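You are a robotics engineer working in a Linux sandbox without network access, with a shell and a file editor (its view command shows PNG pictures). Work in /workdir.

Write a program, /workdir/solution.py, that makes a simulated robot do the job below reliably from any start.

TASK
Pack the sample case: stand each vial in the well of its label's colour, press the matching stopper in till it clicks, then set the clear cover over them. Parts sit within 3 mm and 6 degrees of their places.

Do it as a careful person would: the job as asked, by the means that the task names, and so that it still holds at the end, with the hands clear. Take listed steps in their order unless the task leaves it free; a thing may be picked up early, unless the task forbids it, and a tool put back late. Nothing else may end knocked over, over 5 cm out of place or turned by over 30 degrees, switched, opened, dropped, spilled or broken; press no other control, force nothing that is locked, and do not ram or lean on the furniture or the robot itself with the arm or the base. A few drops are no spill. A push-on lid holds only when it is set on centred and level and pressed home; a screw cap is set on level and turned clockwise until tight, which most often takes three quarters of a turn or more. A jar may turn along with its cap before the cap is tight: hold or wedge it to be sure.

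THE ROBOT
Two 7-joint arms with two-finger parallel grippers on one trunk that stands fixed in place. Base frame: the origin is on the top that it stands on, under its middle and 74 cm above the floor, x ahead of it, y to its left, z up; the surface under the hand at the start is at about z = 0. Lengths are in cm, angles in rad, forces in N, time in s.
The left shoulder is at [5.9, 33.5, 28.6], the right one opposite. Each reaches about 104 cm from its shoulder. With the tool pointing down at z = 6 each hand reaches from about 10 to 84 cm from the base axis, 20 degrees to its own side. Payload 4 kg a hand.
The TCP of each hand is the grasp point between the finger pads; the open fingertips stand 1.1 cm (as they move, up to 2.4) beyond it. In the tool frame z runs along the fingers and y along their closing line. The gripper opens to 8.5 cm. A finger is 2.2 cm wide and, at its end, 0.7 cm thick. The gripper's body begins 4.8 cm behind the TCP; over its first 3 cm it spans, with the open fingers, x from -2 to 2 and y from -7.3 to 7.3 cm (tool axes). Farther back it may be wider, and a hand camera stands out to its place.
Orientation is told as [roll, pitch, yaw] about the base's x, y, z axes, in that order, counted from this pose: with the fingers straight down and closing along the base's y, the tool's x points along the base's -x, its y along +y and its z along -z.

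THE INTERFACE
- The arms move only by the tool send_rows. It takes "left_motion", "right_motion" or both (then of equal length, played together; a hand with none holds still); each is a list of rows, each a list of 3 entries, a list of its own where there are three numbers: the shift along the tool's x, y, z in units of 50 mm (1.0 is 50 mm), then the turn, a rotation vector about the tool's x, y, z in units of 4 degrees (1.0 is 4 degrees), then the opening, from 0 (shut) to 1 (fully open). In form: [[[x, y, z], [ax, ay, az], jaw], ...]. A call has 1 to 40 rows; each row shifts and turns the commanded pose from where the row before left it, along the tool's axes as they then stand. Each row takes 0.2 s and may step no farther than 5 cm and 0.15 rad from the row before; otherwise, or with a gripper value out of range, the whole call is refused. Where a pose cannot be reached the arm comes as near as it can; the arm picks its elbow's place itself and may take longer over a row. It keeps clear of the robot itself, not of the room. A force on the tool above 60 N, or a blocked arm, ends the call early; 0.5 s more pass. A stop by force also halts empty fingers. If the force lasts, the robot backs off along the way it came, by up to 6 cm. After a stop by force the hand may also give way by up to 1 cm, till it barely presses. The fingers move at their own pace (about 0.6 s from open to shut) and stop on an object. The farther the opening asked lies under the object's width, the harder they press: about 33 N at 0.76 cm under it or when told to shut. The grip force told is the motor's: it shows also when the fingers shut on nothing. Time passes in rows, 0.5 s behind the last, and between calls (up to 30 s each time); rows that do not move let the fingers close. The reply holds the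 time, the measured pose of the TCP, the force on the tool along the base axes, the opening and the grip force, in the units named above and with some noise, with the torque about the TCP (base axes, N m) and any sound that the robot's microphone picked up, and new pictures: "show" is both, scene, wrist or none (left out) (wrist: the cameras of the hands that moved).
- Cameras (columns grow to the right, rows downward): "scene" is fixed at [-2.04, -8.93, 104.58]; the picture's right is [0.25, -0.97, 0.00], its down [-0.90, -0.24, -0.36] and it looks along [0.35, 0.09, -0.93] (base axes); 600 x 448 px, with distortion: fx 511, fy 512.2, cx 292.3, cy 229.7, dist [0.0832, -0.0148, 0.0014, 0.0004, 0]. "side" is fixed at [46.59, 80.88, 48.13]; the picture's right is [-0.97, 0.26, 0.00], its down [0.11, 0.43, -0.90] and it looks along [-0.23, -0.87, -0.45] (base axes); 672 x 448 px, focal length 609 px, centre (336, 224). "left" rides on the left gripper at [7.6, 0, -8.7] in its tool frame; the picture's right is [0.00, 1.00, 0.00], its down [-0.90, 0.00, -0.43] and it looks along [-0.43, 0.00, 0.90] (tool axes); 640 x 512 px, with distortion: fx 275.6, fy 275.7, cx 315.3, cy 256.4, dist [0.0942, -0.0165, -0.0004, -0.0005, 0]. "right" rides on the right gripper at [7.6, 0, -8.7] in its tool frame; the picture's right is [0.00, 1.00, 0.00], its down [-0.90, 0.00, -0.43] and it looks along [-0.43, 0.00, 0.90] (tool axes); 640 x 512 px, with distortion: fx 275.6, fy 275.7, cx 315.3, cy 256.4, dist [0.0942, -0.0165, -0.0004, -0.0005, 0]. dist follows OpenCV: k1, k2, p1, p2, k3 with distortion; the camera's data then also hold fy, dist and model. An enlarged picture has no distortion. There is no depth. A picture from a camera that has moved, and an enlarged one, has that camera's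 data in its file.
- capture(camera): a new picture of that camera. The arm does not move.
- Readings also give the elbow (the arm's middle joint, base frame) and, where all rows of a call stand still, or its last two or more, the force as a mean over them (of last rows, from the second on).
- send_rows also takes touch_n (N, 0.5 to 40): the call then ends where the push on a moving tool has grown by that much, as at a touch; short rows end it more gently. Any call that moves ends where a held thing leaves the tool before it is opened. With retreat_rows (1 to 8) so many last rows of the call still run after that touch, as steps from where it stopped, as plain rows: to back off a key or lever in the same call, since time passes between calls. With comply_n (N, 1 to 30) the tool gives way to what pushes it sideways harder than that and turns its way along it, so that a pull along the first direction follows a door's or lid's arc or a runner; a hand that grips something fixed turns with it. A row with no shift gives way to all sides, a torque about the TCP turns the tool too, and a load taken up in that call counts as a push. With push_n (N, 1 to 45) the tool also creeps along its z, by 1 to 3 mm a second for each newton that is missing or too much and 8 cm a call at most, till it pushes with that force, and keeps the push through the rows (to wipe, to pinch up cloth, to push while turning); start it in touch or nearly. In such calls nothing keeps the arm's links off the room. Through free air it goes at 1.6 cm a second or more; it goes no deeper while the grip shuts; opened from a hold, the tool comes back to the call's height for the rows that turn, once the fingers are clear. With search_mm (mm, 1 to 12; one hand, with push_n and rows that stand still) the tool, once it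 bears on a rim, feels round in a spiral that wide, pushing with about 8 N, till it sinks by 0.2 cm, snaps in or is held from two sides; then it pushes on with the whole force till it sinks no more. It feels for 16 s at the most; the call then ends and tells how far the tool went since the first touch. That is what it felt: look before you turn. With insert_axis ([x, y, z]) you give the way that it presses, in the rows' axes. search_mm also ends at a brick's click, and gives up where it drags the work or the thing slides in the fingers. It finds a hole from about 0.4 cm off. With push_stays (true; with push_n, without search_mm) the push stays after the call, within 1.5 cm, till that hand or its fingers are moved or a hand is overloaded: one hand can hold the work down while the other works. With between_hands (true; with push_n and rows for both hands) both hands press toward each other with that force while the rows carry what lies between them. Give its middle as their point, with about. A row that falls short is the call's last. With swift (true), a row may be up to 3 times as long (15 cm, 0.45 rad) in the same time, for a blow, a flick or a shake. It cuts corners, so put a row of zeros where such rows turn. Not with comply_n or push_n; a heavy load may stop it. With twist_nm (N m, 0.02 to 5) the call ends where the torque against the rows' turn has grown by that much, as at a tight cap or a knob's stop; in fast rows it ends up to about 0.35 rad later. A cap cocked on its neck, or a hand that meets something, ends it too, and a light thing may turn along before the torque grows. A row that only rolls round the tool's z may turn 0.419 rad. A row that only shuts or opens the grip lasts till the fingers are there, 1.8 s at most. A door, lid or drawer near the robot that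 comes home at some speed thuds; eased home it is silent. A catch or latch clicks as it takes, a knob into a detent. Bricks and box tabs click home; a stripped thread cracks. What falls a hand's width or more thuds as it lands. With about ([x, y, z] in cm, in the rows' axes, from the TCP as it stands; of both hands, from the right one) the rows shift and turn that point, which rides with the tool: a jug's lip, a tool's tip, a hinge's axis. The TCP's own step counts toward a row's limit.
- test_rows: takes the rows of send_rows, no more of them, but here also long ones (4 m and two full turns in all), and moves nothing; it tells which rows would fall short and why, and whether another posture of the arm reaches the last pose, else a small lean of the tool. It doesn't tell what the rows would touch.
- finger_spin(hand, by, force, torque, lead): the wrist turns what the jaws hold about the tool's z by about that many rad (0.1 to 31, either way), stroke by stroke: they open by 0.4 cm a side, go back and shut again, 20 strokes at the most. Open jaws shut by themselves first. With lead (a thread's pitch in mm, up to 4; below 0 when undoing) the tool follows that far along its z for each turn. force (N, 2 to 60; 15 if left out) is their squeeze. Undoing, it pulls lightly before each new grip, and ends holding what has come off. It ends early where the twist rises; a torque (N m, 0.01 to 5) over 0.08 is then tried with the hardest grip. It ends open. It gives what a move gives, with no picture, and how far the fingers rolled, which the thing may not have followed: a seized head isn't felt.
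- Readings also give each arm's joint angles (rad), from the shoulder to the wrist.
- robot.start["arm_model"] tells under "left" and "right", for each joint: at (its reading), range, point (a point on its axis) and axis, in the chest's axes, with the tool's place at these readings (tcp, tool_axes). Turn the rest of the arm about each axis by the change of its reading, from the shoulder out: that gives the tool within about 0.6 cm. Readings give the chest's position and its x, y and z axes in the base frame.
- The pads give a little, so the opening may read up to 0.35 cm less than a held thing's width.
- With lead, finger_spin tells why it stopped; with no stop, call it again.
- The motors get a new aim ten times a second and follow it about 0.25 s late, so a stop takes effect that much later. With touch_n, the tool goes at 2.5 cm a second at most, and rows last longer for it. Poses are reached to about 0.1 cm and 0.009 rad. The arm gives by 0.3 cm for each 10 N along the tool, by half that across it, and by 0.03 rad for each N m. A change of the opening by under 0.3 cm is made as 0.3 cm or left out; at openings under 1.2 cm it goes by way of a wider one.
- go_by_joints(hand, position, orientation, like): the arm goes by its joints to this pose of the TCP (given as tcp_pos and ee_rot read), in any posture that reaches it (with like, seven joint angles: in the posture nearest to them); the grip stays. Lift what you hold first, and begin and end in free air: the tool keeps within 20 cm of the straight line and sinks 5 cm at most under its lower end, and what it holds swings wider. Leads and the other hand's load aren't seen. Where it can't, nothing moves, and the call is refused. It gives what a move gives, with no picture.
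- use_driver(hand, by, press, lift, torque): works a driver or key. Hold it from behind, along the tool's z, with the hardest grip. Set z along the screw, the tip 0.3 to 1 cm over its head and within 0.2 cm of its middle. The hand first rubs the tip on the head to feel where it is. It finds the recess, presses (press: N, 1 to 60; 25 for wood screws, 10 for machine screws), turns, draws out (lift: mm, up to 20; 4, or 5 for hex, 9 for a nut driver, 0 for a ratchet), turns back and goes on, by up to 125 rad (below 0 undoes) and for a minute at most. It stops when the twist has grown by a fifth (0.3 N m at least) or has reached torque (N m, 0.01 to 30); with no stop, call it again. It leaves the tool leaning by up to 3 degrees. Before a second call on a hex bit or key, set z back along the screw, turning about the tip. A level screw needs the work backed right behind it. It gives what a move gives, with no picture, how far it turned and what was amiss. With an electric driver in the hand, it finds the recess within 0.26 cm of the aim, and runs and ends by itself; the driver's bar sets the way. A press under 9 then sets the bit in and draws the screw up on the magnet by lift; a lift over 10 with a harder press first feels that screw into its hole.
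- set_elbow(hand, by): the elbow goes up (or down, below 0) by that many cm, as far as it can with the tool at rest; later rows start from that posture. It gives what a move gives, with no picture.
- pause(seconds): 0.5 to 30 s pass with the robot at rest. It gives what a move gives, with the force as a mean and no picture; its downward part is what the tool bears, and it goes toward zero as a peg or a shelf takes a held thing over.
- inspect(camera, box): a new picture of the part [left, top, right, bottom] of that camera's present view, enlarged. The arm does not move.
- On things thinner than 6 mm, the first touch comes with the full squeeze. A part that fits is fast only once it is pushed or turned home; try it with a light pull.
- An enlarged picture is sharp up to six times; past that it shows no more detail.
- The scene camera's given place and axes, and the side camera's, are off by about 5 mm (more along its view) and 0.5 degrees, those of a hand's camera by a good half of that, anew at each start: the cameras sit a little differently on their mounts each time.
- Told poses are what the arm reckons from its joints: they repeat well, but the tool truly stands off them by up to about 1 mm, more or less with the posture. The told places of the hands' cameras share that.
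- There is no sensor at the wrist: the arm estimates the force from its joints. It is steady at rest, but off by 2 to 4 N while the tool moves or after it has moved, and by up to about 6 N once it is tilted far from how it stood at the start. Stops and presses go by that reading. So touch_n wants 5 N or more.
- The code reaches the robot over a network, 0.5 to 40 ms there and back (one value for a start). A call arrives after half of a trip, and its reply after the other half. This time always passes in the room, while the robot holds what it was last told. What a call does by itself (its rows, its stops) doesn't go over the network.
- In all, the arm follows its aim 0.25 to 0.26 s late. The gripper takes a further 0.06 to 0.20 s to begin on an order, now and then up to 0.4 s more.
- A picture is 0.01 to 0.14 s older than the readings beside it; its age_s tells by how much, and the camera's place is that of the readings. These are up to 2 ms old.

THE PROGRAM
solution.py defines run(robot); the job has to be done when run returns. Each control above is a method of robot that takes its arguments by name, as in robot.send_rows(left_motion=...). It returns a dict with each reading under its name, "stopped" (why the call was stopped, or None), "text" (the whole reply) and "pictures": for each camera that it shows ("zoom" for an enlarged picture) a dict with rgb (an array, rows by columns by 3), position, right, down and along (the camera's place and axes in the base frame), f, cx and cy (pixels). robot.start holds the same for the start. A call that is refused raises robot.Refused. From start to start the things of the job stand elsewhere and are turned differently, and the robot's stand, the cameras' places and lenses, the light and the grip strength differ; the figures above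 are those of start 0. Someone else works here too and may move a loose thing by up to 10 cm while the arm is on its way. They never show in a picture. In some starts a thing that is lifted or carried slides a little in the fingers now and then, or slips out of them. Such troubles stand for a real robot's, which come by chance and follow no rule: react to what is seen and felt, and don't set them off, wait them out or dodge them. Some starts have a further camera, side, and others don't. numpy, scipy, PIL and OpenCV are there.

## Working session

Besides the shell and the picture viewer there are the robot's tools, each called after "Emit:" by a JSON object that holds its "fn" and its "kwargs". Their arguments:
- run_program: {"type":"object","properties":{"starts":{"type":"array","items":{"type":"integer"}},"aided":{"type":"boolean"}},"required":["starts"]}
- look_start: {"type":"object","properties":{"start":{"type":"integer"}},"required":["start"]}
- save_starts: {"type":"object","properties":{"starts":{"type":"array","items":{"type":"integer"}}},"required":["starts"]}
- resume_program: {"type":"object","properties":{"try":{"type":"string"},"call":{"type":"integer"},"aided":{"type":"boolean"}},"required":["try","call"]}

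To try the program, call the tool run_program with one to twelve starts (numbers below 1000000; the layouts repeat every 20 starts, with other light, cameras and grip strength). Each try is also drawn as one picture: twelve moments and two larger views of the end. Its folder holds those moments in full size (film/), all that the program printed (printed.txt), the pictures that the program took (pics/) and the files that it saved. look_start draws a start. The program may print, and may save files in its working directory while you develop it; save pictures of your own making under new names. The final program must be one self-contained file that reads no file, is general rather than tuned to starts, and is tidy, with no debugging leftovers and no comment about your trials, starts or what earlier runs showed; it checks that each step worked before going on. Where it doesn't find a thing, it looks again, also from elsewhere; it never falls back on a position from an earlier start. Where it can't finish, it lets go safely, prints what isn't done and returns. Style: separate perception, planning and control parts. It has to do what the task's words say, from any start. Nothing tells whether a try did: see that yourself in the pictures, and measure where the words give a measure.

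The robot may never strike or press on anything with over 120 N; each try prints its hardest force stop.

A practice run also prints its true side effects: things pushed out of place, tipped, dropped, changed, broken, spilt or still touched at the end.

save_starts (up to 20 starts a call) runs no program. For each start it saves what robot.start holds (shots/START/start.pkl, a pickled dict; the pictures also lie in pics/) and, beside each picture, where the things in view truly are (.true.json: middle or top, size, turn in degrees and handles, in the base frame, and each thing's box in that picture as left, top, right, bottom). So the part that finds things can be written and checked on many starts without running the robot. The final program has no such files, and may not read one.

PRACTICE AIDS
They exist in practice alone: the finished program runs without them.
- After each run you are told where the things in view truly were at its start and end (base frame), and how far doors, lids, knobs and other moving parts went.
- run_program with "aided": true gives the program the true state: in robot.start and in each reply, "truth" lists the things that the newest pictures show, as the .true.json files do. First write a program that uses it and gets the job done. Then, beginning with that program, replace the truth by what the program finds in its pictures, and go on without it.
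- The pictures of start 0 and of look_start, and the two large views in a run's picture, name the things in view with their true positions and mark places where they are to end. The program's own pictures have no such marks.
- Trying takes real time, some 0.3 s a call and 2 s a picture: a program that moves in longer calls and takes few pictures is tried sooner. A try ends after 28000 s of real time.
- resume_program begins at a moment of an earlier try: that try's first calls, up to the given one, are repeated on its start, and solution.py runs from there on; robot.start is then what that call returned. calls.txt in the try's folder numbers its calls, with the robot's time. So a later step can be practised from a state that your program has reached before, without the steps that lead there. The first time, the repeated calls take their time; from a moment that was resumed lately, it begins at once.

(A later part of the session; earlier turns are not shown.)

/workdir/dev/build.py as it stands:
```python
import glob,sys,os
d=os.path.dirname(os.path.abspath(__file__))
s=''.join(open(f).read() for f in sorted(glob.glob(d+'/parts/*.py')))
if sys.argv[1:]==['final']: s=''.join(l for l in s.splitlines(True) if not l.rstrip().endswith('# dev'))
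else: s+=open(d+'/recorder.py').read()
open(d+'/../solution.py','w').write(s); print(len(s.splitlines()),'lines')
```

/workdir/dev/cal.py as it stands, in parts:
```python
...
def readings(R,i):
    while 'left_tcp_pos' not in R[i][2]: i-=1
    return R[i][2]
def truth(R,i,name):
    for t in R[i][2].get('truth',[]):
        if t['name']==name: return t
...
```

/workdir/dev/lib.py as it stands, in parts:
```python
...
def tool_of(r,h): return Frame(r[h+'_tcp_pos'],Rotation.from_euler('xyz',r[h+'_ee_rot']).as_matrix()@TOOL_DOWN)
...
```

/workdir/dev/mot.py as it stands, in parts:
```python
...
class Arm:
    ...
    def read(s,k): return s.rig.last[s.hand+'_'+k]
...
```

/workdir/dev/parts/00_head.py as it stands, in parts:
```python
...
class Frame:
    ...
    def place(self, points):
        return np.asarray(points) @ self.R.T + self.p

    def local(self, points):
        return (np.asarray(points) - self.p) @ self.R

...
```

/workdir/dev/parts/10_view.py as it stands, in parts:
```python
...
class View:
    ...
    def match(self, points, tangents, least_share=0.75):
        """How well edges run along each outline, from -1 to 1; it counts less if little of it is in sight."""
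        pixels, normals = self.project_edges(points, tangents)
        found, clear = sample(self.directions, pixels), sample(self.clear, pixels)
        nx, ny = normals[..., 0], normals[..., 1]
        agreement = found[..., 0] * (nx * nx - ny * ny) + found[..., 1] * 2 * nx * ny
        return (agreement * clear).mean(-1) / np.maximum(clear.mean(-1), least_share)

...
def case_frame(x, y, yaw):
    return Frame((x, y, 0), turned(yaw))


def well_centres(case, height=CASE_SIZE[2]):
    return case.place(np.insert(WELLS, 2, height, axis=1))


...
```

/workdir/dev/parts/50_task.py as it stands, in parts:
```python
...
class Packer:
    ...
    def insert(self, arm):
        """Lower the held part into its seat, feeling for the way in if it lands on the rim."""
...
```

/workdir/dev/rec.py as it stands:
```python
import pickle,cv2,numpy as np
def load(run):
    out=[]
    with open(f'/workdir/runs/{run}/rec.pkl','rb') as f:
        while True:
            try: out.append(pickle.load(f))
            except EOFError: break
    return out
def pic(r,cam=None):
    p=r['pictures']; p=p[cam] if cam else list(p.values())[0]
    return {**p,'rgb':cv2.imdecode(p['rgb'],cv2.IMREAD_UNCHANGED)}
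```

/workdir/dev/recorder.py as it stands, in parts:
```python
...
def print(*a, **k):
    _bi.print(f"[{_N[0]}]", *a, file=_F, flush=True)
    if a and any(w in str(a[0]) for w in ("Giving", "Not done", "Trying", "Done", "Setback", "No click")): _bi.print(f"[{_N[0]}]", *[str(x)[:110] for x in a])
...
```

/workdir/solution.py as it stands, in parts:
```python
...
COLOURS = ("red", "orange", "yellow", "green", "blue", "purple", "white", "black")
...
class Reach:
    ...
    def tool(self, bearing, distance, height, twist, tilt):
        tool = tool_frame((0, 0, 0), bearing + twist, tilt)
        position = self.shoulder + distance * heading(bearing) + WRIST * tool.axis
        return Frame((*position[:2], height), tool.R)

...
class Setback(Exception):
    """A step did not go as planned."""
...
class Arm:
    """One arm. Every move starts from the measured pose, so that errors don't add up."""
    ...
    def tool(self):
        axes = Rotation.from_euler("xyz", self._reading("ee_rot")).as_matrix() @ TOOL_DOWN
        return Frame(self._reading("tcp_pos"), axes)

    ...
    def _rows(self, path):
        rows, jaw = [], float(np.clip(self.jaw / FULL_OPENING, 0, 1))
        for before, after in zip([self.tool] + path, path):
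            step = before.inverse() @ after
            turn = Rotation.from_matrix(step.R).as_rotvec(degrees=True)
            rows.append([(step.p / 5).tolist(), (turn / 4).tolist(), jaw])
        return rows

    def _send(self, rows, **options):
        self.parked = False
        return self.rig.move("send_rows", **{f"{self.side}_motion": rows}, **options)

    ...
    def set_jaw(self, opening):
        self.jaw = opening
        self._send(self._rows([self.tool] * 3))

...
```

```bash
cd /workdir; cat dev/recorder.py; echo ------; cat dev/x_drop.py; echo -----; cat dev/ed.py; cat dev/stats.py; cat dev/moves.py; python3 dev/build.py; python3 -c "import solution"; ls runs | tail -20
```

```text
# ---- development recorder (not part of the final program)
import pickle as _pk, builtins as _bi, traceback as _tb, time as _time
_real_run = run
_F = None
_N = [0]
def print(*a, **k):
    _bi.print(f"[{_N[0]}]", *a, file=_F, flush=True)
    if a and any(w in str(a[0]) for w in ("Giving", "Not done", "Trying", "Done", "Setback", "No click")): _bi.print(f"[{_N[0]}]", *[str(x)[:110] for x in a])
def note(*a):
    with open('notes.pkl','ab') as f: _pk.dump((_N[0],)+a,f)
class _Rec:
    def __init__(s, robot):
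        s._r = robot; s.start = robot.start; s.Refused = robot.Refused; s._f = open('rec.pkl', 'wb'); s._put('start', {}, robot.start)
    def _put(s, name, kw, r):
        if isinstance(r, dict):
            r = dict(r); r['pictures'] = {c: {**p, 'rgb': cv2.imencode('.png', np.ascontiguousarray(p['rgb']), [cv2.IMWRITE_PNG_COMPRESSION, 1])[1]} for c, p in r.get('pictures', {}).items()}
        _pk.dump((name, kw, r), s._f); s._f.flush()
    def __getattr__(s, name):
        def call(**kw):
            _N[0] += 1
            try: r = getattr(s._r, name)(**kw)
            except s.Refused as e: s._put(name, kw, str(e)); print('REFUSED', name, e); raise
            s._put(name, kw, r)
            if r.get('stopped') and 'as much as was asked' not in r['stopped']: print('   stopped:', r['stopped'])
            if r.get('heard'): print('   heard:', r['heard'])
            return r
        return call
def run(robot):
    global _F
    _F = open('log.txt', 'w'); np.set_printoptions(suppress=True, linewidth=200); t = _time.time()
    try: _real_run(_Rec(robot))
    except Exception: _bi.print(_tb.format_exc()); _bi.print(_tb.format_exc(), file=_F)
    _bi.print('real', round(_time.time() - t), 'calls', _N[0]); _F.close()
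------

def _real_run(robot):
    rng=np.random.default_rng(int(abs(robot.start['left_tcp_pos'][0]*1000)))
    pk=Packer(robot); sc=pk.scene; pk.scout.explore(); spots=[]
    for kind in ('stopper','vial'):
        for part in sc.named(kind):
            try:
                arm=pk.rig.arms[HOME_SIDES[kind]]
                ways=[(c,arm,p) for c,p in rank_grasps(part,arm.reach,arm.twist,sc.space(but=part))]
                if not ways or ways[0][0]>2: continue
                arm=pk.fetch(part,ways)
                for _ in range(200):
                    xy=np.array([rng.uniform(18,46),sc.case.p[1]+arm.sign*rng.uniform(2,32)])
                    if all(np.linalg.norm(xy-s)>7 for s in spots) and min(np.linalg.norm(xy-p.frame.p[:2]) for p in sc.loose)>4: break
                spots.append(xy)
                tilt=rng.uniform(-.5,.5)
                pk.pilot.travel(arm,[tool_frame((*xy,rng.uniform(14,17)),arm.reach.bearing(xy)+tw,t) for t in (tilt,0) for tw in (3.1,2.2,4.0)])
                arm.set_jaw(8.5); arm.load=None; print('dropped',part,xy)
            except Setback as e:
                print('Setback',e); arm.load=None; arm.set_jaw(4.); arm.rise(14-arm.tool.p[2])
    note('views',_N[0])
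    for side in ('left','right'):
        arm=pk.rig.arms[side]; se=Search(sc.case.p+(0,16*arm.sign,0),14.)
        for _ in range(7):
            g=se.gains(pk.scout.slants[arm],[])
            with suppress(Setback): se.note(pk.pilot.look_from(arm,(pk.scout.lookouts[arm][i] for i in np.argsort(-g))))
        note('close',_N[0])
        T=[t for t in robot.capture(camera='scene')['truth']]
        for t in T:
            if t['tilt']>20 and ('vial' in t['name'])==(side=='left'):
                for tw in (2.0,4.2):
                    with suppress(Setback):
                        v=pk.pilot.look_at(arm,np.array(t['centre']),tw,24); c=v.project(np.array(t['centre'])).round().astype(int)
                        robot.inspect(camera=side,box=[int(c[0]-70),int(c[1]-56),int(c[0]+70),int(c[1]+56)])
-----
D='/workdir/dev/parts/'
H,V,P,L,C,T=[D+n for n in ('00_head.py','10_view.py','20_parts.py','30_plan.py','40_control.py','50_task.py')]
def sub(f,a,b,cnt=1):
    s=open(f).read(); assert a in s,(f,a[:60]); open(f,'w').write(s.replace(a,b,cnt))
def cut(f,a,b,new):
    s=open(f).read(); i=s.index(a); j=s.index(b,i) if b else len(s); open(f,'w').write(s[:i]+new+s[j:])
import sys,glob,re,os
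sys.path.insert(0,'/workdir/dev')
import numpy as np
num=lambda s:[float(x) for x in re.findall(r'-?\d+\.?\d*',s)]
for d in sorted(glob.glob(f'/workdir/runs/{sys.argv[1]}*')):
    L=open(d+'/log.txt').read().splitlines(); cur=''; tou=[]; out=[]; push=[]; seated=[]; case=[]; loc=[]
    for l in L:
        m=re.match(r'\[(\d+)\] (.*)',l)
        if not m: out.append(l); continue
        n,s=m.groups(); w=s.split()
        if re.match(r'\w+ (vial|stopper|cover) \d',s): cur=' '.join(w[:2])
        elif w[0]=='touch':
            v=num(s); tou.append(v[2])
            if abs(v[2])>.3: out.append(f'[{n}] {cur} {s.strip()[:40]}')
        elif w[0]=='search': out.append(f'[{n}] {cur} {s.strip()[:40]}')
        elif w[0]=='push': push.append(int(w[1]))
        elif w[0]=='seated': v=num(s); seated.append(v[0] if v else 0)
        elif w[0]=='case': case.append(num(s)[-1])
        elif w[0]=='locate': loc.append(num(s)[3])
        elif w[0]=='grip':
            parts=re.findall(r'array\(\[(.*?)\]\), ([-\d.]+)\)',s)
            if len(parts)>1 or max(abs(np.array(num(parts[0][0]))*(1,1,1,4)))>.25: out.append(f'[{n}] {cur} grip '+' | '.join(re.sub(r'\s+','',a)+' '+b for a,b in parts))
        elif w[0]=='stopped:' and 'it sank' not in s: out.append(f'[{n}] {cur} {s.strip()[:150]}')
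        elif w[0]=='heard:' and w[1]!='snap': out.append(f'[{n}] {cur} {s.strip()[:100]}')
        elif w[0] in('Setback:','Trying','Giving','No','Not','REFUSED'): out.append(f'[{n}] {s[:150]}')
    print(os.path.basename(d),'pushes',{f:push.count(f) for f in sorted(set(push))},'min seated',min(seated+[1]),'case',min(case+[1]),'locate',min(loc+[1]),'elbow',sum('elbow' in l for l in L))
    for o in out[:int(sys.argv[2]) if sys.argv[2:] else 14]: print('    ',o)
import sys,glob,os; sys.path.insert(0,'/workdir/dev')
from rec import *
# jumps of things that are not in a hand
for d in sorted(glob.glob(f'/workdir/runs/{sys.argv[1]}*')):
    R=load(os.path.basename(d)); last={}; rd=R[0][2]
    for i,(n,k,r) in enumerate(R):
        if not isinstance(r,dict): continue
        if 'left_tcp_pos' in r: rd=r
        for t in r.get('truth',[]):
            c=np.array(t['centre']); nm=t['name']
            held=any(np.linalg.norm(c-rd[h+'_tcp_pos'])<7.5 and 1.5<rd[h+'_opening']<3 for h in('left','right'))
            if nm in last:
                c0,i0,h0,t0=last[nm]
                if (not held and not h0 and np.linalg.norm(c-c0)>.45) or (h0 and not held and np.linalg.norm(c-c0)>.8) or abs(t['tilt']-t0['tilt'])>6:
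                    print(os.path.basename(d),f'{i0}->{i}',nm,c0,'->',c,'tilt',t0['tilt'],t['tilt'],'yaw',t0['yaw'],t['yaw'],'held',h0,held,'tcp',rd['left_tcp_pos'] if 'vial' in nm else rd['right_tcp_pos'])
            last[nm]=(c,i,held,t)
1954 lines
008_start15
008_start2
008_start3
008_start4
008_start9
009_start10
009_start11
009_start13
009_start14
009_start16
009_start17
009_start2
009_start5
009_start6
009_start7
009_start8
009_start9
010_start20
010_start43
010_start66
```

Emit:
{"fn": "run_program", "kwargs": {"starts": [5,7,8,17,2,10], "aided": true}}

```text
start 5: the program ran to its end; ended at 521 s after 355 calls; force stops 0; side effects: none; picture: runs/011_start5/film.png
truly, at the start (base frame, cm): sample case middle [34.1, -1.6, 1.6], turned -176.0 degrees; black vial middle [41.0, 24.0, 3.2], turned 123.0 degrees; yellow vial middle [27.5, 28.6, 3.2], turned -88.0 degrees; green vial middle [37.6, 35.1, 3.2], turned 2.0 degrees; red vial middle [29.9, 36.6, 3.2], turned -173.0 degrees; purple vial middle [30.7, 17.2, 3.2], turned -5.0 degrees; orange vial middle [36.4, 26.8, 3.2], turned -73.0 degrees; white vial middle [41.6, 16.2, 3.2], turned -141.0 degrees; blue vial middle [42.2, 32.0, 3.2], turned -25.0 degrees; case cover middle [39.6, -32.1, 5.0], turned -85.0 degrees; black stopper middle [25.3, -38.6, 1.4], turned -99.0 degrees; yellow stopper middle [30.5, -41.3, 1.4], turned -85.0 degrees; green stopper middle [29.2, -24.5, 1.4], turned -85.0 degrees; red stopper middle [29.6, -30.1, 1.4], turned -85.0 degrees; purple stopper middle [11.7, -20.7, 1.0], turned -121.0 degrees; orange stopper middle [23.5, -45.2, 1.4], turned 31.0 degrees
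truly, at the end (base frame, cm): sample case middle [34.1, -1.5, 1.6], turned -176.0 degrees; black vial middle [41.2, -3.3, 4.0], turned 62.0 degrees; yellow vial middle [36.7, -3.6, 4.0], turned -140.0 degrees; green vial middle [32.0, -4.0, 4.0], turned -13.0 degrees; red vial middle [27.4, -4.4, 4.0], turned 137.0 degrees; purple vial middle [40.9, 1.2, 4.0], turned -65.0 degrees; orange vial middle [36.3, 1.0, 4.0], turned -132.0 degrees; white vial middle [31.8, 0.6, 4.0], turned 150.0 degrees; blue vial middle [27.1, 0.2, 4.0], turned 17.0 degrees; case cover middle [34.2, -1.5, 5.8], turned 4.0 degrees; black stopper middle [41.2, -3.3, 6.9], turned 59.0 degrees; yellow stopper middle [36.7, -3.6, 6.9], turned -16.0 degrees; green stopper middle [32.0, -4.0, 6.9], turned -14.0 degrees; red stopper middle [27.4, -4.4, 6.9], turned 96.0 degrees; purple stopper middle [40.9, 1.2, 6.9], turned 159.0 degrees; orange stopper middle [36.3, 1.0, 6.9], turned 151.0 degrees
[355] Done: the case is packed and covered.
real 500 calls 355

start 7: the program ran to its end; ended at 497 s after 358 calls; force stops 0; side effects: none; picture: runs/011_start7/film.png
truly, at the start (base frame, cm): sample case middle [38.7, 2.9, 1.6], turned -28.0 degrees; black vial middle [43.9, 23.4, 3.2], turned 133.0 degrees; yellow vial middle [45.5, 33.3, 3.2], turned -53.0 degrees; green vial middle [39.2, 33.1, 3.2], turned -105.0 degrees; red vial middle [33.2, 39.9, 3.2], turned 99.0 degrees; purple vial middle [31.0, 44.8, 3.2], turned -54.0 degrees; orange vial middle [33.8, 32.2, 3.2], turned -42.0 degrees; white vial middle [33.1, 27.1, 3.2], turned 172.0 degrees; blue vial middle [38.0, 25.5, 3.2], turned 99.0 degrees; case cover middle [42.5, -22.5, 5.0], turned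 -90.0 degrees; black stopper middle [25.6, -10.6, 1.4], turned 176.0 degrees; yellow stopper middle [33.8, -31.8, 1.4], turned -128.0 degrees; green stopper middle [51.5, -16.3, 1.0], turned 168.0 degrees; red stopper middle [34.4, -21.1, 1.4], turned 115.0 degrees; purple stopper middle [17.7, -13.5, 1.0], turned -151.0 degrees; orange stopper middle [16.0, -19.8, 1.0], turned -90.0 degrees
truly, at the end (base frame, cm): sample case middle [38.8, 2.8, 1.6], turned -28.0 degrees; black vial middle [33.8, 8.1, 4.0], turned 152.0 degrees; yellow vial middle [37.9, 5.9, 4.0], turned -83.0 degrees; green vial middle [41.9, 3.8, 4.0], turned 157.0 degrees; red vial middle [46.0, 1.6, 4.0], turned -71.0 degrees; purple vial middle [31.6, 4.1, 4.0], turned -44.0 degrees; orange vial middle [35.7, 1.8, 4.0], turned -1.0 degrees; white vial middle [39.8, -0.3, 4.0], turned 141.0 degrees; blue vial middle [43.9, -2.5, 4.0], turned -22.0 degrees; case cover middle [38.9, 2.8, 5.8], turned -28.0 degrees; black stopper middle [33.8, 8.1, 6.9], turned 136.0 degrees; yellow stopper middle [37.9, 5.9, 6.9], turned -158.0 degrees; green stopper middle [41.9, 3.8, 6.9], turned -161.0 degrees; red stopper middle [46.0, 1.6, 6.9], turned -134.0 degrees; purple stopper middle [31.6, 4.1, 6.9], turned -161.0 degrees; orange stopper middle [35.7, 1.8, 6.9], turned -39.0 degrees
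[358] Done: the case is packed and covered.
real 469 calls 358

start 8: the program ran to its end; ended at 521 s after 368 calls; force stops 0; side effects: none; picture: runs/011_start8/film.png
truly, at the start (base frame, cm): sample case middle [40.4, -1.2, 1.6], turned -18.0 degrees; black vial middle [50.9, 33.9, 3.2], turned 93.0 degrees; yellow vial middle [32.1, 20.9, 3.2], turned -61.0 degrees; green vial middle [38.3, 21.8, 3.2], turned 76.0 degrees; red vial middle [48.5, 30.1, 3.2], turned -95.0 degrees; purple vial middle [46.8, 15.8, 3.2], turned 75.0 degrees; orange vial middle [44.1, 30.4, 3.2], turned 121.0 degrees; white vial middle [43.9, 22.4, 3.2], turned 77.0 degrees; blue vial middle [38.6, 36.7, 3.2], turned 100.0 degrees; case cover middle [42.5, -32.5, 5.0], turned -90.0 degrees; black stopper middle [27.9, -47.1, 1.0], turned -82.0 degrees; yellow stopper middle [32.7, -42.2, 1.4], turned 22.0 degrees; green stopper middle [32.7, -24.1, 1.4], turned -90.0 degrees; red stopper middle [32.7, -29.7, 1.4], turned -90.0 degrees; purple stopper middle [25.7, -18.0, 1.0], turned -4.0 degrees; orange stopper middle [19.2, -38.8, 1.0], turned -177.0 degrees
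truly, at the end (base frame, cm): sample case middle [40.4, -1.2, 1.6], turned -18.0 degrees; black vial middle [34.6, 3.1, 4.0], turned 112.0 degrees; yellow vial middle [39.0, 1.7, 4.0], turned -57.0 degrees; green vial middle [43.3, 0.3, 4.0], turned -44.0 degrees; red vial middle [47.7, -1.2, 4.0], turned 55.0 degrees; purple vial middle [33.1, -1.2, 4.0], turned 135.0 degrees; orange vial middle [37.6, -2.7, 4.0], turned 160.0 degrees; white vial middle [41.9, -4.2, 4.0], turned 88.0 degrees; blue vial middle [46.3, -5.6, 4.0], turned -49.0 degrees; case cover middle [40.5, -1.3, 5.8], turned -18.0 degrees; black stopper middle [34.6, 3.1, 6.9], turned -83.0 degrees; yellow stopper middle [39.0, 1.7, 6.9], turned -28.0 degrees; green stopper middle [43.3, 0.3, 6.9], turned -69.0 degrees; red stopper middle [47.7, -1.2, 6.9], turned 91.0 degrees; purple stopper middle [33.1, -1.2, 6.9], turned -72.0 degrees; orange stopper middle [37.6, -2.7, 6.9], turned -137.0 degrees
[368] Done: the case is packed and covered.
real 492 calls 368

start 17: the program ran to its end; ended at 506 s after 351 calls; force stops 0; side effects: none; picture: runs/011_start17/film.png
truly, at the start (base frame, cm): sample case middle [34.6, -4.1, 1.6], turned -40.0 degrees; black vial middle [42.0, 28.7, 3.2], turned 130.0 degrees; yellow vial middle [49.9, 29.8, 3.2], turned -137.0 degrees; green vial middle [50.3, 23.4, 3.2], turned -123.0 degrees; red vial middle [36.7, 21.7, 3.2], turned 40.0 degrees; purple vial middle [47.9, 12.9, 3.2], turned -49.0 degrees; orange vial middle [39.1, 15.7, 3.2], turned -113.0 degrees; white vial middle [50.4, 34.5, 3.2], turned -31.0 degrees; blue vial middle [37.8, 34.2, 3.2], turned -108.0 degrees; case cover middle [46.2, -38.2, 5.0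], turned -94.0 degrees; black stopper middle [12.5, -42.2, 1.0], turned -24.0 degrees; yellow stopper middle [35.8, -45.9, 1.4], turned -94.0 degrees; green stopper middle [36.2, -28.4, 1.4], turned 50.0 degrees; red stopper middle [36.6, -34.7, 1.4], turned -94.0 degrees; purple stopper middle [17.3, -19.3, 1.0], turned 0.0 degrees; orange stopper middle [15.0, -28.7, 1.0], turned -71.0 degrees
truly, at the end (base frame, cm): sample case middle [34.6, -4.1, 1.6], turned -40.0 degrees; black vial middle [30.8, 2.1, 4.0], turned 101.0 degrees; yellow vial middle [34.3, -0.8, 4.0], turned -178.0 degrees; green vial middle [37.9, -3.8, 4.0], turned -143.0 degrees; red vial middle [41.4, -6.8, 4.0], turned -170.0 degrees; purple vial middle [27.8, -1.5, 4.0], turned -68.0 degrees; orange vial middle [31.4, -4.4, 4.0], turned -143.0 degrees; white vial middle [34.9, -7.3, 4.0], turned -21.0 degrees; blue vial middle [38.4, -10.3, 4.0], turned 132.0 degrees; case cover middle [34.6, -4.1, 5.8], turned -40.0 degrees; black stopper middle [30.8, 2.1, 6.9], turned 6.0 degrees; yellow stopper middle [34.3, -0.8, 6.9], turned -24.0 degrees; green stopper middle [37.9, -3.8, 6.9], turned 90.0 degrees; red stopper middle [41.4, -6.8, 6.9], turned -3.0 degrees; purple stopper middle [27.8, -1.5, 6.9], turned 11.0 degrees; orange stopper middle [31.4, -4.4, 6.9], turned -101.0 degrees
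[351] Done: the case is packed and covered.
real 474 calls 351

start 2: the program ran to its end; ended at 495 s after 346 calls; force stops 0; side effects: none; picture: runs/011_start2/film.png
truly, at the start (base frame, cm): sample case middle [31.2, -4.1, 1.6], turned -61.0 degrees; black vial middle [45.0, 25.7, 3.2], turned -126.0 degrees; yellow vial middle [39.0, 25.2, 3.2], turned -27.0 degrees; green vial middle [37.2, 13.6, 3.2], turned -68.0 degrees; red vial middle [33.7, 32.1, 3.2], turned -100.0 degrees; purple vial middle [37.8, 18.8, 3.2], turned -41.0 degrees; orange vial middle [48.6, 21.2, 3.2], turned 102.0 degrees; white vial middle [47.7, 31.0, 3.2], turned 39.0 degrees; blue vial middle [32.8, 14.9, 3.2], turned -96.0 degrees; case cover middle [42.5, -32.5, 5.0], turned -90.0 degrees; black stopper middle [28.7, -37.2, 1.4], turned 77.0 degrees; yellow stopper middle [34.9, -43.8, 1.4], turned 178.0 degrees; green stopper middle [33.5, -21.0, 1.4], turned 11.0 degrees; red stopper middle [32.7, -29.7, 1.4], turned -90.0 degrees; purple stopper middle [17.3, -23.5, 1.0], turned 26.0 degrees; orange stopper middle [9.2, -40.7, 1.0], turned -111.0 degrees
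truly, at the end (base frame, cm): sample case middle [31.2, -4.1, 1.6], turned -61.0 degrees; black vial middle [30.0, 3.1, 4.0], turned 114.0 degrees; yellow vial middle [32.2, -0.9, 4.0], turned -166.0 degrees; green vial middle [34.4, -4.9, 4.0], turned -88.0 degrees; red vial middle [36.6, -9.1, 4.0], turned -40.0 degrees; purple vial middle [26.0, 0.8, 4.0], turned -111.0 degrees; orange vial middle [28.1, -3.1, 4.0], turned 131.0 degrees; white vial middle [30.4, -7.3, 4.0], turned 69.0 degrees; blue vial middle [32.5, -11.2, 4.0], turned -36.0 degrees; case cover middle [31.2, -4.0, 5.8], turned -61.0 degrees; black stopper middle [30.0, 3.1, 6.9], turned -33.0 degrees; yellow stopper middle [32.2, -0.9, 6.9], turned -111.0 degrees; green stopper middle [34.4, -4.9, 6.9], turned 101.0 degrees; red stopper middle [36.6, -9.1, 6.9], turned 30.0 degrees; purple stopper middle [26.0, 0.8, 6.9], turned 36.0 degrees; orange stopper middle [28.1, -3.1, 6.9], turned 78.0 degrees
[346] Done: the case is packed and covered.
real 454 calls 346

start 10: the program ran to its end; ended at 506 s after 356 calls; force stops 0; side effects: none; picture: runs/011_start10/film.png
truly, at the start (base frame, cm): sample case middle [38.9, -8.0, 1.6], turned 169.0 degrees; black vial middle [44.3, 9.6, 3.2], turned -42.0 degrees; yellow vial middle [39.9, 10.0, 3.2], turned -86.0 degrees; green vial middle [34.5, 11.2, 3.2], turned -118.0 degrees; red vial middle [50.6, 23.6, 3.2], turned -86.0 degrees; purple vial middle [42.1, 15.1, 3.2], turned 166.0 degrees; orange vial middle [36.9, 25.6, 3.2], turned 35.0 degrees; white vial middle [34.2, 20.1, 3.2], turned -7.0 degrees; blue vial middle [50.5, 14.7, 3.2], turned -101.0 degrees; case cover middle [45.7, -36.0, 5.0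], turned -90.0 degrees; black stopper middle [14.9, -44.9, 1.0], turned -123.0 degrees; yellow stopper middle [35.5, -45.4, 1.4], turned -160.0 degrees; green stopper middle [35.8, -27.7, 1.4], turned -90.0 degrees; red stopper middle [34.9, -33.7, 1.4], turned -145.0 degrees; purple stopper middle [20.6, -23.6, 1.0], turned -102.0 degrees; orange stopper middle [14.6, -32.4, 1.0], turned -31.0 degrees
truly, at the end (base frame, cm): sample case middle [38.9, -7.9, 1.6], turned 169.0 degrees; black vial middle [45.3, -11.4, 4.0], turned -173.0 degrees; yellow vial middle [40.7, -10.6, 4.0], turned -106.0 degrees; green vial middle [36.2, -9.7, 4.0], turned -37.0 degrees; red vial middle [31.7, -8.9, 4.0], turned -66.0 degrees; purple vial middle [46.1, -7.0, 4.0], turned 106.0 degrees; orange vial middle [41.6, -6.1, 4.0], turned -55.0 degrees; white vial middle [37.1, -5.3, 4.0], turned -87.0 degrees; blue vial middle [32.6, -4.4, 4.0], turned -141.0 degrees; case cover middle [38.9, -7.9, 5.8], turned -11.0 degrees; black stopper middle [45.3, -11.4, 6.9], turned 57.0 degrees; yellow stopper middle [40.7, -10.6, 6.9], turned -101.0 degrees; green stopper middle [36.2, -9.7, 6.9], turned -39.0 degrees; red stopper middle [31.7, -8.9, 6.9], turned -114.0 degrees; purple stopper middle [46.1, -7.0, 6.9], turned 167.0 degrees; orange stopper middle [41.6, -6.1, 6.9], turned -81.0 degrees
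[356] Done: the case is packed and covered.
real 474 calls 356
```

```bash
cd /workdir; python3 dev/stats.py 011; python3 dev/moves.py 011 | cut -c1-220
```

```text
011_start10 pushes {20: 8, 25: 4} min seated 0.62 case 0.64 locate 0.65 elbow 11
     [346] clear cover grip 0.32,0.09,-0.17,-0.03 0.95
011_start17 pushes {20: 8, 25: 2} min seated 0.49 case 0.66 locate 0.73 elbow 11
     [344] clear cover grip -0.04,-0.06,0.41,0.01 0.97
011_start2 pushes {20: 8, 25: 5} min seated 0.66 case 0.64 locate 0.67 elbow 10
011_start5 pushes {20: 8, 25: 3} min seated 0.53 case 0.61 locate 0.64 elbow 8
011_start7 pushes {20: 8, 25: 4} min seated 0.56 case 0.67 locate 0.63 elbow 7
     [61] blue vial touch [ 0.   -0.01  1.72] [-1.2, -0.1, 1
     [67] blue vial touch [-0.02 -0.01  1.81] [-1.5, -0.3, 2
     [68] blue vial search [ 0.01  0.   -0.  ] [-0.6, 0.8, 2
     [102] red vial touch [0.03 0.04 1.75] [-1.0, 0.1, 1.4]
     [156] yellow vial touch [ 0.01  0.02 -0.32] [-0.2, 1.3, 3.
011_start8 pushes {20: 8, 25: 5} min seated 0.6 case 0.5 locate 0.6 elbow 14
     [91] yellow vial grip -0.04,0.01,0.22,0.01 0.26 | -0.12,0.03,1.01,0.05 0.82
```

View /workdir/runs/011_start17/film.png

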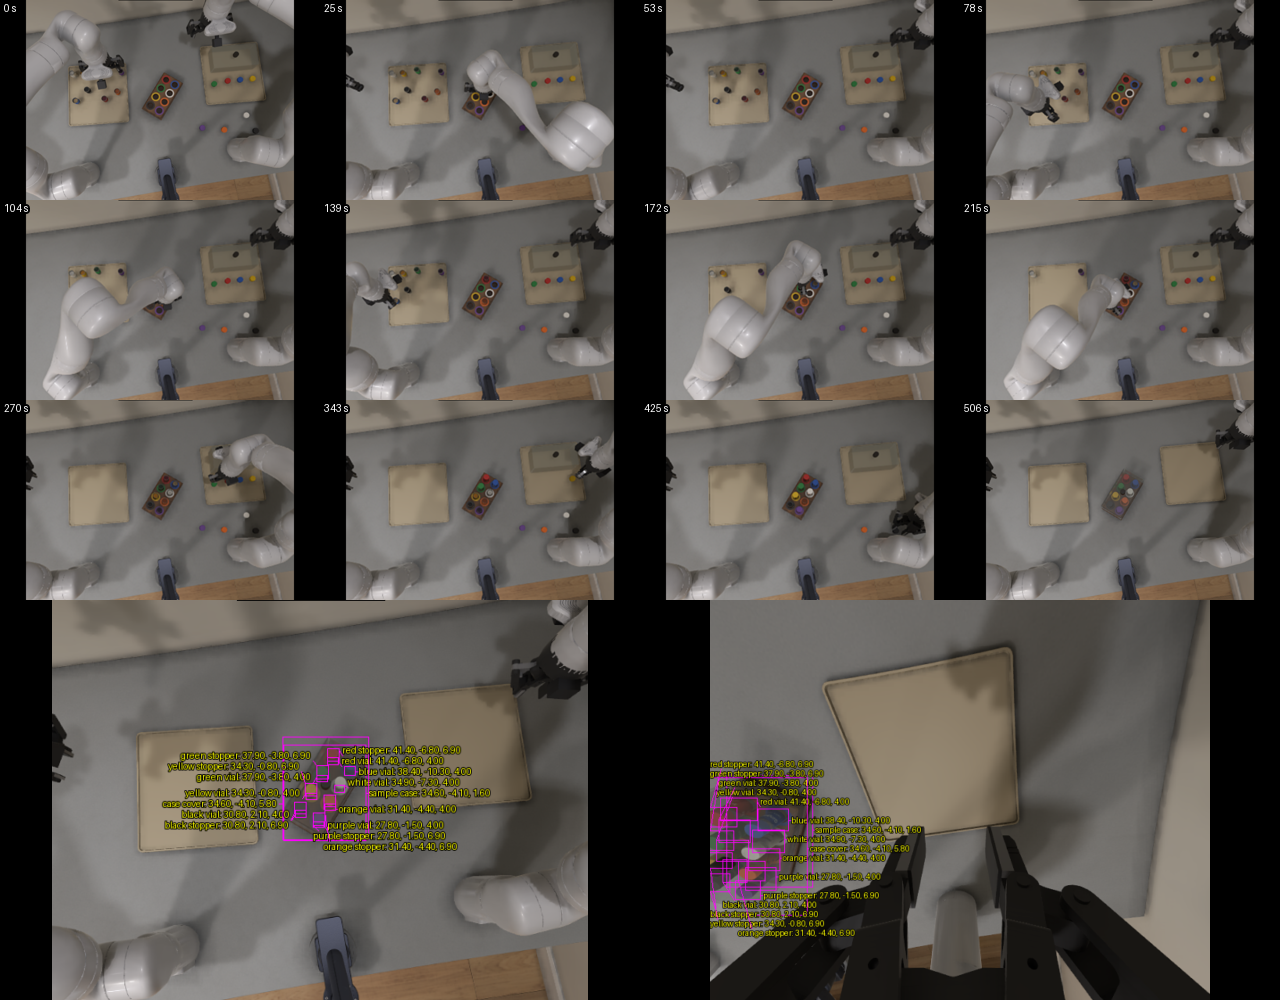

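```bash
cd /workdir; sed -n 1,12p runs/011_start7/log.txt | cut -c1-200; grep -n -A22 "blue vial [0-9]" runs/011_start7/log.txt | cut -c1-220; cat dev/rec.py; cat dev/cal.py; cat dev/lib.py
```

```text
[0]   elbow left [-0.639, 0.49, -1.141, 1.616, 0.456, 1.332, 2.573] [20.91, 45.2, 66.01] [46.45 28.24 27.93]
[1]      -> left [0.056, 0.269, -0.075, 1.635, 0.021, 1.239, 3.002] [17.1, 32.91, 69.19] [46.43 28.26 27.96]
[3]   elbow right [0.091, 0.375, -0.6, 1.44, 0.211, 1.391, 2.445] [21.1, -32.31, 67.9] [ 44.38 -11.86  31.46]
[4]      -> right [0.508, 0.316, 0.012, 1.452, -0.007, 1.377, 2.649] [17.69, -27.1, 68.59] [ 44.39 -11.85  31.51]
[13] calibration right [-0.19 -0.19  0.46] [38.54  2.82  0.  ] -0.487 [0.97, 0.96, 0.96] [184.06298828 177.3024292  160.66729736] [0, 5, 4, 2, 1, 7, 3, 6]
[14]   elbow right [1.335, 0.63, 0.789, 1.607, -0.489, 1.107, -0.538] [12.61, -8.7, 62.3] [37.9   3.42 17.08]
[15]      -> right [0.848, 0.543, 0.002, 1.585, -0.003, 1.016, -0.962] [20.8, -17.1, 64.58] [37.93  3.4  17.1 ]
[18] found stopper [ 34.26 -21.1    0.39] -0.0 [('red', 0.2), ('orange', 18.4)]
[18]   look right [ 42. -32.  21.] 2.4 0.01 12
[21] found stopper [ 32.56 -25.31   0.37] -0.0 [('blue', 0.1), ('purple', 19.2)]
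[21] found stopper [ 33.59 -31.78   0.28] -0.0 [('yellow', 0.0), ('orange', 23.4)]
[21] found cover [ 42.37 -22.48   0.4 ] 1.571 []
33:[48] blue vial 81.4 0.03
34-[51]   locate [37.95 25.47  0.24] 0.84 1
35-[53]   locate [37.97 25.46  0.31] 0.89 2
36-[54]   grasp left [37.97 25.46  5.71] 2.27 0.0 2.2 -0.04
37-[56]   grip 2.41 [ 0.    0.    5.35 -0.   -2.27] (array([ 0.01,  0.08, -0.13, -0.  ]), 0.75)
38-[60]   grip 2.41 [ 0.01  0.08  5.22 -0.   -2.27] (array([ 0.09, -0.1 ,  0.03, -0.  ]), 0.71)
39-[60]   case [38.69  2.83  0.  ] -0.4874 0.9
40-[61]   touch [ 0.   -0.01  1.72] [-1.2, -0.1, 1.4]
41-[66]   grip 2.41 [ 0.1  -0.02  5.26 -0.01 -2.27] (array([-0.04,  0.03, -0.02,  0.  ]), 0.75)
42-[66]   case [38.76  2.8   0.  ] -0.4899 0.89
43-[67]   touch [-0.02 -0.01  1.81] [-1.5, -0.3, 2.6]
44-[68]    stopped: stopped in row 5 (left hand): it sank and bears again, or is held from two sides; the commanded pose is now the measured one
45-[68]   search [ 0.01  0.   -0.  ] [-0.6, 0.8, 2.5]
46-[71]   case [38.74  2.82  0.  ] -0.4901 0.88
47-[71]   seated (0.69, array([ 0.03, -0.04,  0.02]))
48-[71] black vial 112.3 0.17
49-[72]   elbow left [0.374, 0.728, -0.689, 1.428, 0.487, 1.168, 1.831] [32.0, 23.53, 60.29] [43.82 -2.51 16.97]
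50-[73]      -> left [0.716, 0.621, -0.066, 1.443, 0.051, 1.086, 2.175] [24.81, 17.4, 62.8] [43.85 -2.52 17.06]
51-[76]   locate [43.8  23.41  0.32] 0.85 1
52-[78]   locate [43.8  23.43  0.29] 0.9 2
53-[79]   grasp left [43.8  23.43  5.69] 1.92 0.0 3.0 0.06
54-[81]   grip 2.41 [ 0.03  0.    5.45  0.   -1.92] (array([ 0.05,  0.11, -0.17,  0.  ]), 0.81)
55-[85]   grip 2.41 [ 0.07  0.11  5.28  0.   -1.92] (array([-0.02, -0.  , -0.03, -0.  ]), 0.81)
import pickle,cv2,numpy as np
def load(run):
    out=[]
    with open(f'/workdir/runs/{run}/rec.pkl','rb') as f:
        while True:
            try: out.append(pickle.load(f))
            except EOFError: break
    return out
def pic(r,cam=None):
    p=r['pictures']; p=p[cam] if cam else list(p.values())[0]
    return {**p,'rgb':cv2.imdecode(p['rgb'],cv2.IMREAD_UNCHANGED)}
import os,pickle
from rec import *
from lib import *
def mounts(run,R):
    f=f'/workdir/runs/{run}/mounts.pkl'
    if os.path.exists(f): d=pickle.load(open(f,'rb')); return {k:Frame(*v) for k,v in d.items()}
    out={}
    if os.path.exists(f'/workdir/runs/{run}/notes.pkl'):
        with open(f'/workdir/runs/{run}/notes.pkl','rb') as g:
            while g.peek(1):
                n=pickle.load(g)
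                if n[1] in ('left','right'): out[n[1]]=Frame(n[2],n[3]); out[n[1]+'_white']=n[4]
        return out
    for side in ('left','right'):
        idx=[i for i,(n,k,r) in enumerate(R) if n=='capture' and k['camera']==side][:3]
        views=[View(pic(R[i][2])) for i in idx]
        cases=[search_case(views[0],30)]; cases+= [search_case(v,30,cases[0].yaw) for v in views[1:]]
        out[side]=calibrate(views,cases)[0]
    pickle.dump({k:(v.p,v.R) for k,v in out.items()},open(f,'wb')); return out
def readings(R,i):
    while 'left_tcp_pos' not in R[i][2]: i-=1
    return R[i][2]
def truth(R,i,name):
    for t in R[i][2].get('truth',[]):
        if t['name']==name: return t
def view_of(R,i,M):
    side=R[i][1]['camera']; v=View(pic(R[i][2])); 
    if side in M: v.camera=v.camera@M[side]
    if side+'_white' in M: v.white=M[side+'_white']
    return v
import glob,os,sys
_d=os.path.dirname(os.path.abspath(__file__))
for _f in sorted(glob.glob(_d+'/parts/*.py')):
    exec(compile(open(_f).read(),_f,'exec'))
def note(*a): pass
np.set_printoptions(precision=3,suppress=True,linewidth=170)
def tool_of(r,h): return Frame(r[h+'_tcp_pos'],Rotation.from_euler('xyz',r[h+'_ee_rot']).as_matrix()@TOOL_DOWN)
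def save(name,rgb,scale=1): cv2.imwrite('/workdir/view/'+name,cv2.resize(np.clip(rgb,0,255).astype(np.uint8)[...,::-1],None,fx=scale,fy=scale,interpolation=cv2.INTER_CUBIC))
def dots(img,px,col,scale=1,r=1):
    for p in np.reshape(px,(-1,2)):
        if np.abs(p).max()<5000: cv2.circle(img,(int(round(((p[0]+.5)*scale-.5)*16)),int(round(((p[1]+.5)*scale-.5)*16))),int(16*r),col,-1,cv2.LINE_AA,4)
def big(v,scale=2,gain=1.3): return cv2.resize(np.clip(v.rgb*gain,0,255).astype(np.uint8),None,fx=scale,fy=scale,interpolation=cv2.INTER_CUBIC)
```

```bash
cd /workdir/dev; cat > t_touch.py <<'E'
import sys,re,glob,os
from cal import *
# true lateral miss of the held part at the last look before each touch
for d in sorted(glob.glob(f'/workdir/runs/{sys.argv[1]}*')):
    run=os.path.basename(d); R=load(run); cur=None; out=[]
    for l in open(d+'/log.txt'):
        m=re.match(r'\[(\d+)\] (.*)',l)
        if not m: continue
        n,s=int(m[1]),m[2]; w=s.split()
        if re.match(r'\w+ (vial|stopper|cover) \d',s): cur=' '.join(w[:2])
        if w[0]=='touch' and 'vial' in cur:
            z=float(re.findall(r'-?\d+\.?\d*',s)[2])
            j=n
            while not(isinstance(R[j][2],dict) and truth(R,j,cur)): j-=1
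            t=truth(R,j,cur); side='left'
            tl=tool_of(readings(R,j),side); tn=tool_of(R[n][2],side)
            c=tn.place(tl.local(np.array(t['centre'])))
            k=len(R)-1
            while not truth(R,k,cur): k-=1
            k0=n
            while not truth(R,k0,'sample case'): k0-=1
            cs=truth(R,k0,'sample case'); W=well_centres(case_frame(*cs['centre'][:2],np.radians(cs['yaw'])))
            w0=W[np.linalg.norm(W-c,axis=1).argmin()]
            miss=(c-w0)*(1,1,0)
            out.append((cur,round(z,2),(miss@tn.R)[:2].round(2),t['tilt']))
    print(run); 
    for o in out: print('   ',*o)
E
python3 t_touch.py 011_start7; python3 t_touch.py 011_start5; python3 - <<'E'
import sys; sys.path.insert(0,'/workdir/dev')
from cal import *
R=load('011_start7'); print(truth(R,59,'blue vial')); print(R[61][2]['text'])
E
```

```text
011_start7
    blue vial 1.72 [-0.08 -0.04] 1
    blue vial 1.81 [-0.08 -0.04] 1
    black vial 0.06 [-0.08  0.05] 0
    red vial 1.75 [-0.01 -0.09] 0
    red vial 0.03 [-0.01 -0.09] 1
    orange vial 0.03 [-0.1  -0.02] 1
    green vial 0.03 [-0.05  0.  ] 0
    yellow vial -0.32 [ 0.03 -0.04] 0
    white vial 0.06 [-0.03  0.04] 1
    purple vial 0.06 [-0.03  0.  ] 0
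011_start5
    purple vial 0.03 [-0.08 -0.02] 0
    black vial 0.03 [-0.05 -0.03] 0
    yellow vial 0.03 [-0.12 -0.09] 0
    blue vial 0.03 [-0.08 -0.06] 0
    orange vial 0.01 [-0.04 -0.15] 1
    red vial 0.03 [0.03 0.  ] 0
    green vial 0.04 [ 0.03 -0.05] 0
    white vial 0.03 [-0.   -0.09] 0
{'name': 'blue vial', 'centre': [43.8, -2.5, 10.3], 'size': [2.4, 2.4, 5.5], 'yaw': -22.0, 'tilt': 1, 'foot_top_z': [7.5, 13.1]}
clock: 99.6
left_tcp_pos: [43.77, -2.42, 8.18]
left_ee_rot: [0.002, -0.001, 0.175]
left_force: [-1.2, -0.1, 1.4]
left_ft_torque: [0.05, -0.17, 0.0]
left_opening: 2.41
left_grasp_force: 28.5
left_joint angles: [0.394, 0.834, -0.625, 1.543, 0.564, 0.951, 1.77]
left_elbow: [34.8, 21.8, 57.1]
right_tcp_pos: [41.91, -41.99, 28.02]
right_ee_rot: [-0.003, 0.005, -2.483]
right_force: [-1.0, 2.6, -1.8]
right_ft_torque: [-0.43, -0.11, -0.07]
right_opening: 8.52
right_grasp_force: 0.1
right_joint angles: [0.155, 0.185, 0.494, 1.761, -0.099, 1.218, 1.025]
right_elbow: [14.11, -32.39, 69.89]
left joints allow a turn about the tool's z of: [1.571, -6.109]
chest position: [0.01, -0.02, 28.57]
chest axes: [[1.0, 0.0, 0.0], [0.0, 1.0, 0.0], [0.0, 0.0, 1.0]]
stopped in row 12 (left hand): the force on the tool changed by as much as was asked; the commanded pose now lies on the row's line, as far along as the tool got
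```

```bash
cd /workdir/dev; cat > x_slip.py <<'E'


# ---- practice only: let go of some parts in mid-carry, to try the recovery
_follow = Arm.follow
_plan = {}
DROPS = {"vial": 3, "stopper": 3, "cover": 0.5}
def _dropping(self, path):
    if not _plan:
        rng = _plan["rng"] = np.random.default_rng(int(abs(self.rig.robot.start['left_tcp_pos'][0] * 1000)) + SEED)
        _plan["left"] = [f"{c} {k}" for k in ("vial", "stopper") for c in rng.choice(COLOURS[:4] + COLOURS[5:6] + COLOURS[7:], DROPS[k], replace=False)]
        _plan["left"] += ["clear cover"] * int(rng.random() < DROPS["cover"])
    if self.load is None or self.load.fallen or str(self.load) not in _plan["left"] or len(path) < 9:
        return _follow(self, path)
    _plan["left"].remove(str(self.load))
    k = int(_plan["rng"].integers(3, min(len(path) - 3, 19)))
    rows = self._rows(path[:k + 2])
    for row in rows[k:]: row[2] = 0.5
    self._send(rows); print("DROP", self.load, self.tool.p)
    self.set_jaw(0.0)
    raise Setback(f"the {self.side} arm was stopped on its way (practice drop of {self.load})")
Arm.follow = _dropping
E
cat > build.py <<'E'
import glob,sys,os
d=os.path.dirname(os.path.abspath(__file__))
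s=''.join(open(f).read() for f in sorted(glob.glob(d+'/parts/*.py')))
if sys.argv[1:]==['final']: s=''.join(l for l in s.splitlines(True) if not l.rstrip().endswith('# dev'))
else: s+=open(d+'/recorder.py').read()
if sys.argv[1:2]==['slip']: s+=open(d+'/x_slip.py').read()+f'SEED = {sys.argv[2]}\n'+''.join(a+'\n' for a in sys.argv[3:])
open(d+'/../solution.py','w').write(s); print(len(s.splitlines()),'lines')
E
cp -r parts parts_v3; python3 build.py slip 0; cd ..; python3 -c "import solution"; df -h /workdir | tail -1; du -sh runs
```

```text
1976 lines
/dev/vda        252G  5.4G   76G   7% /
3.8G	runs
```

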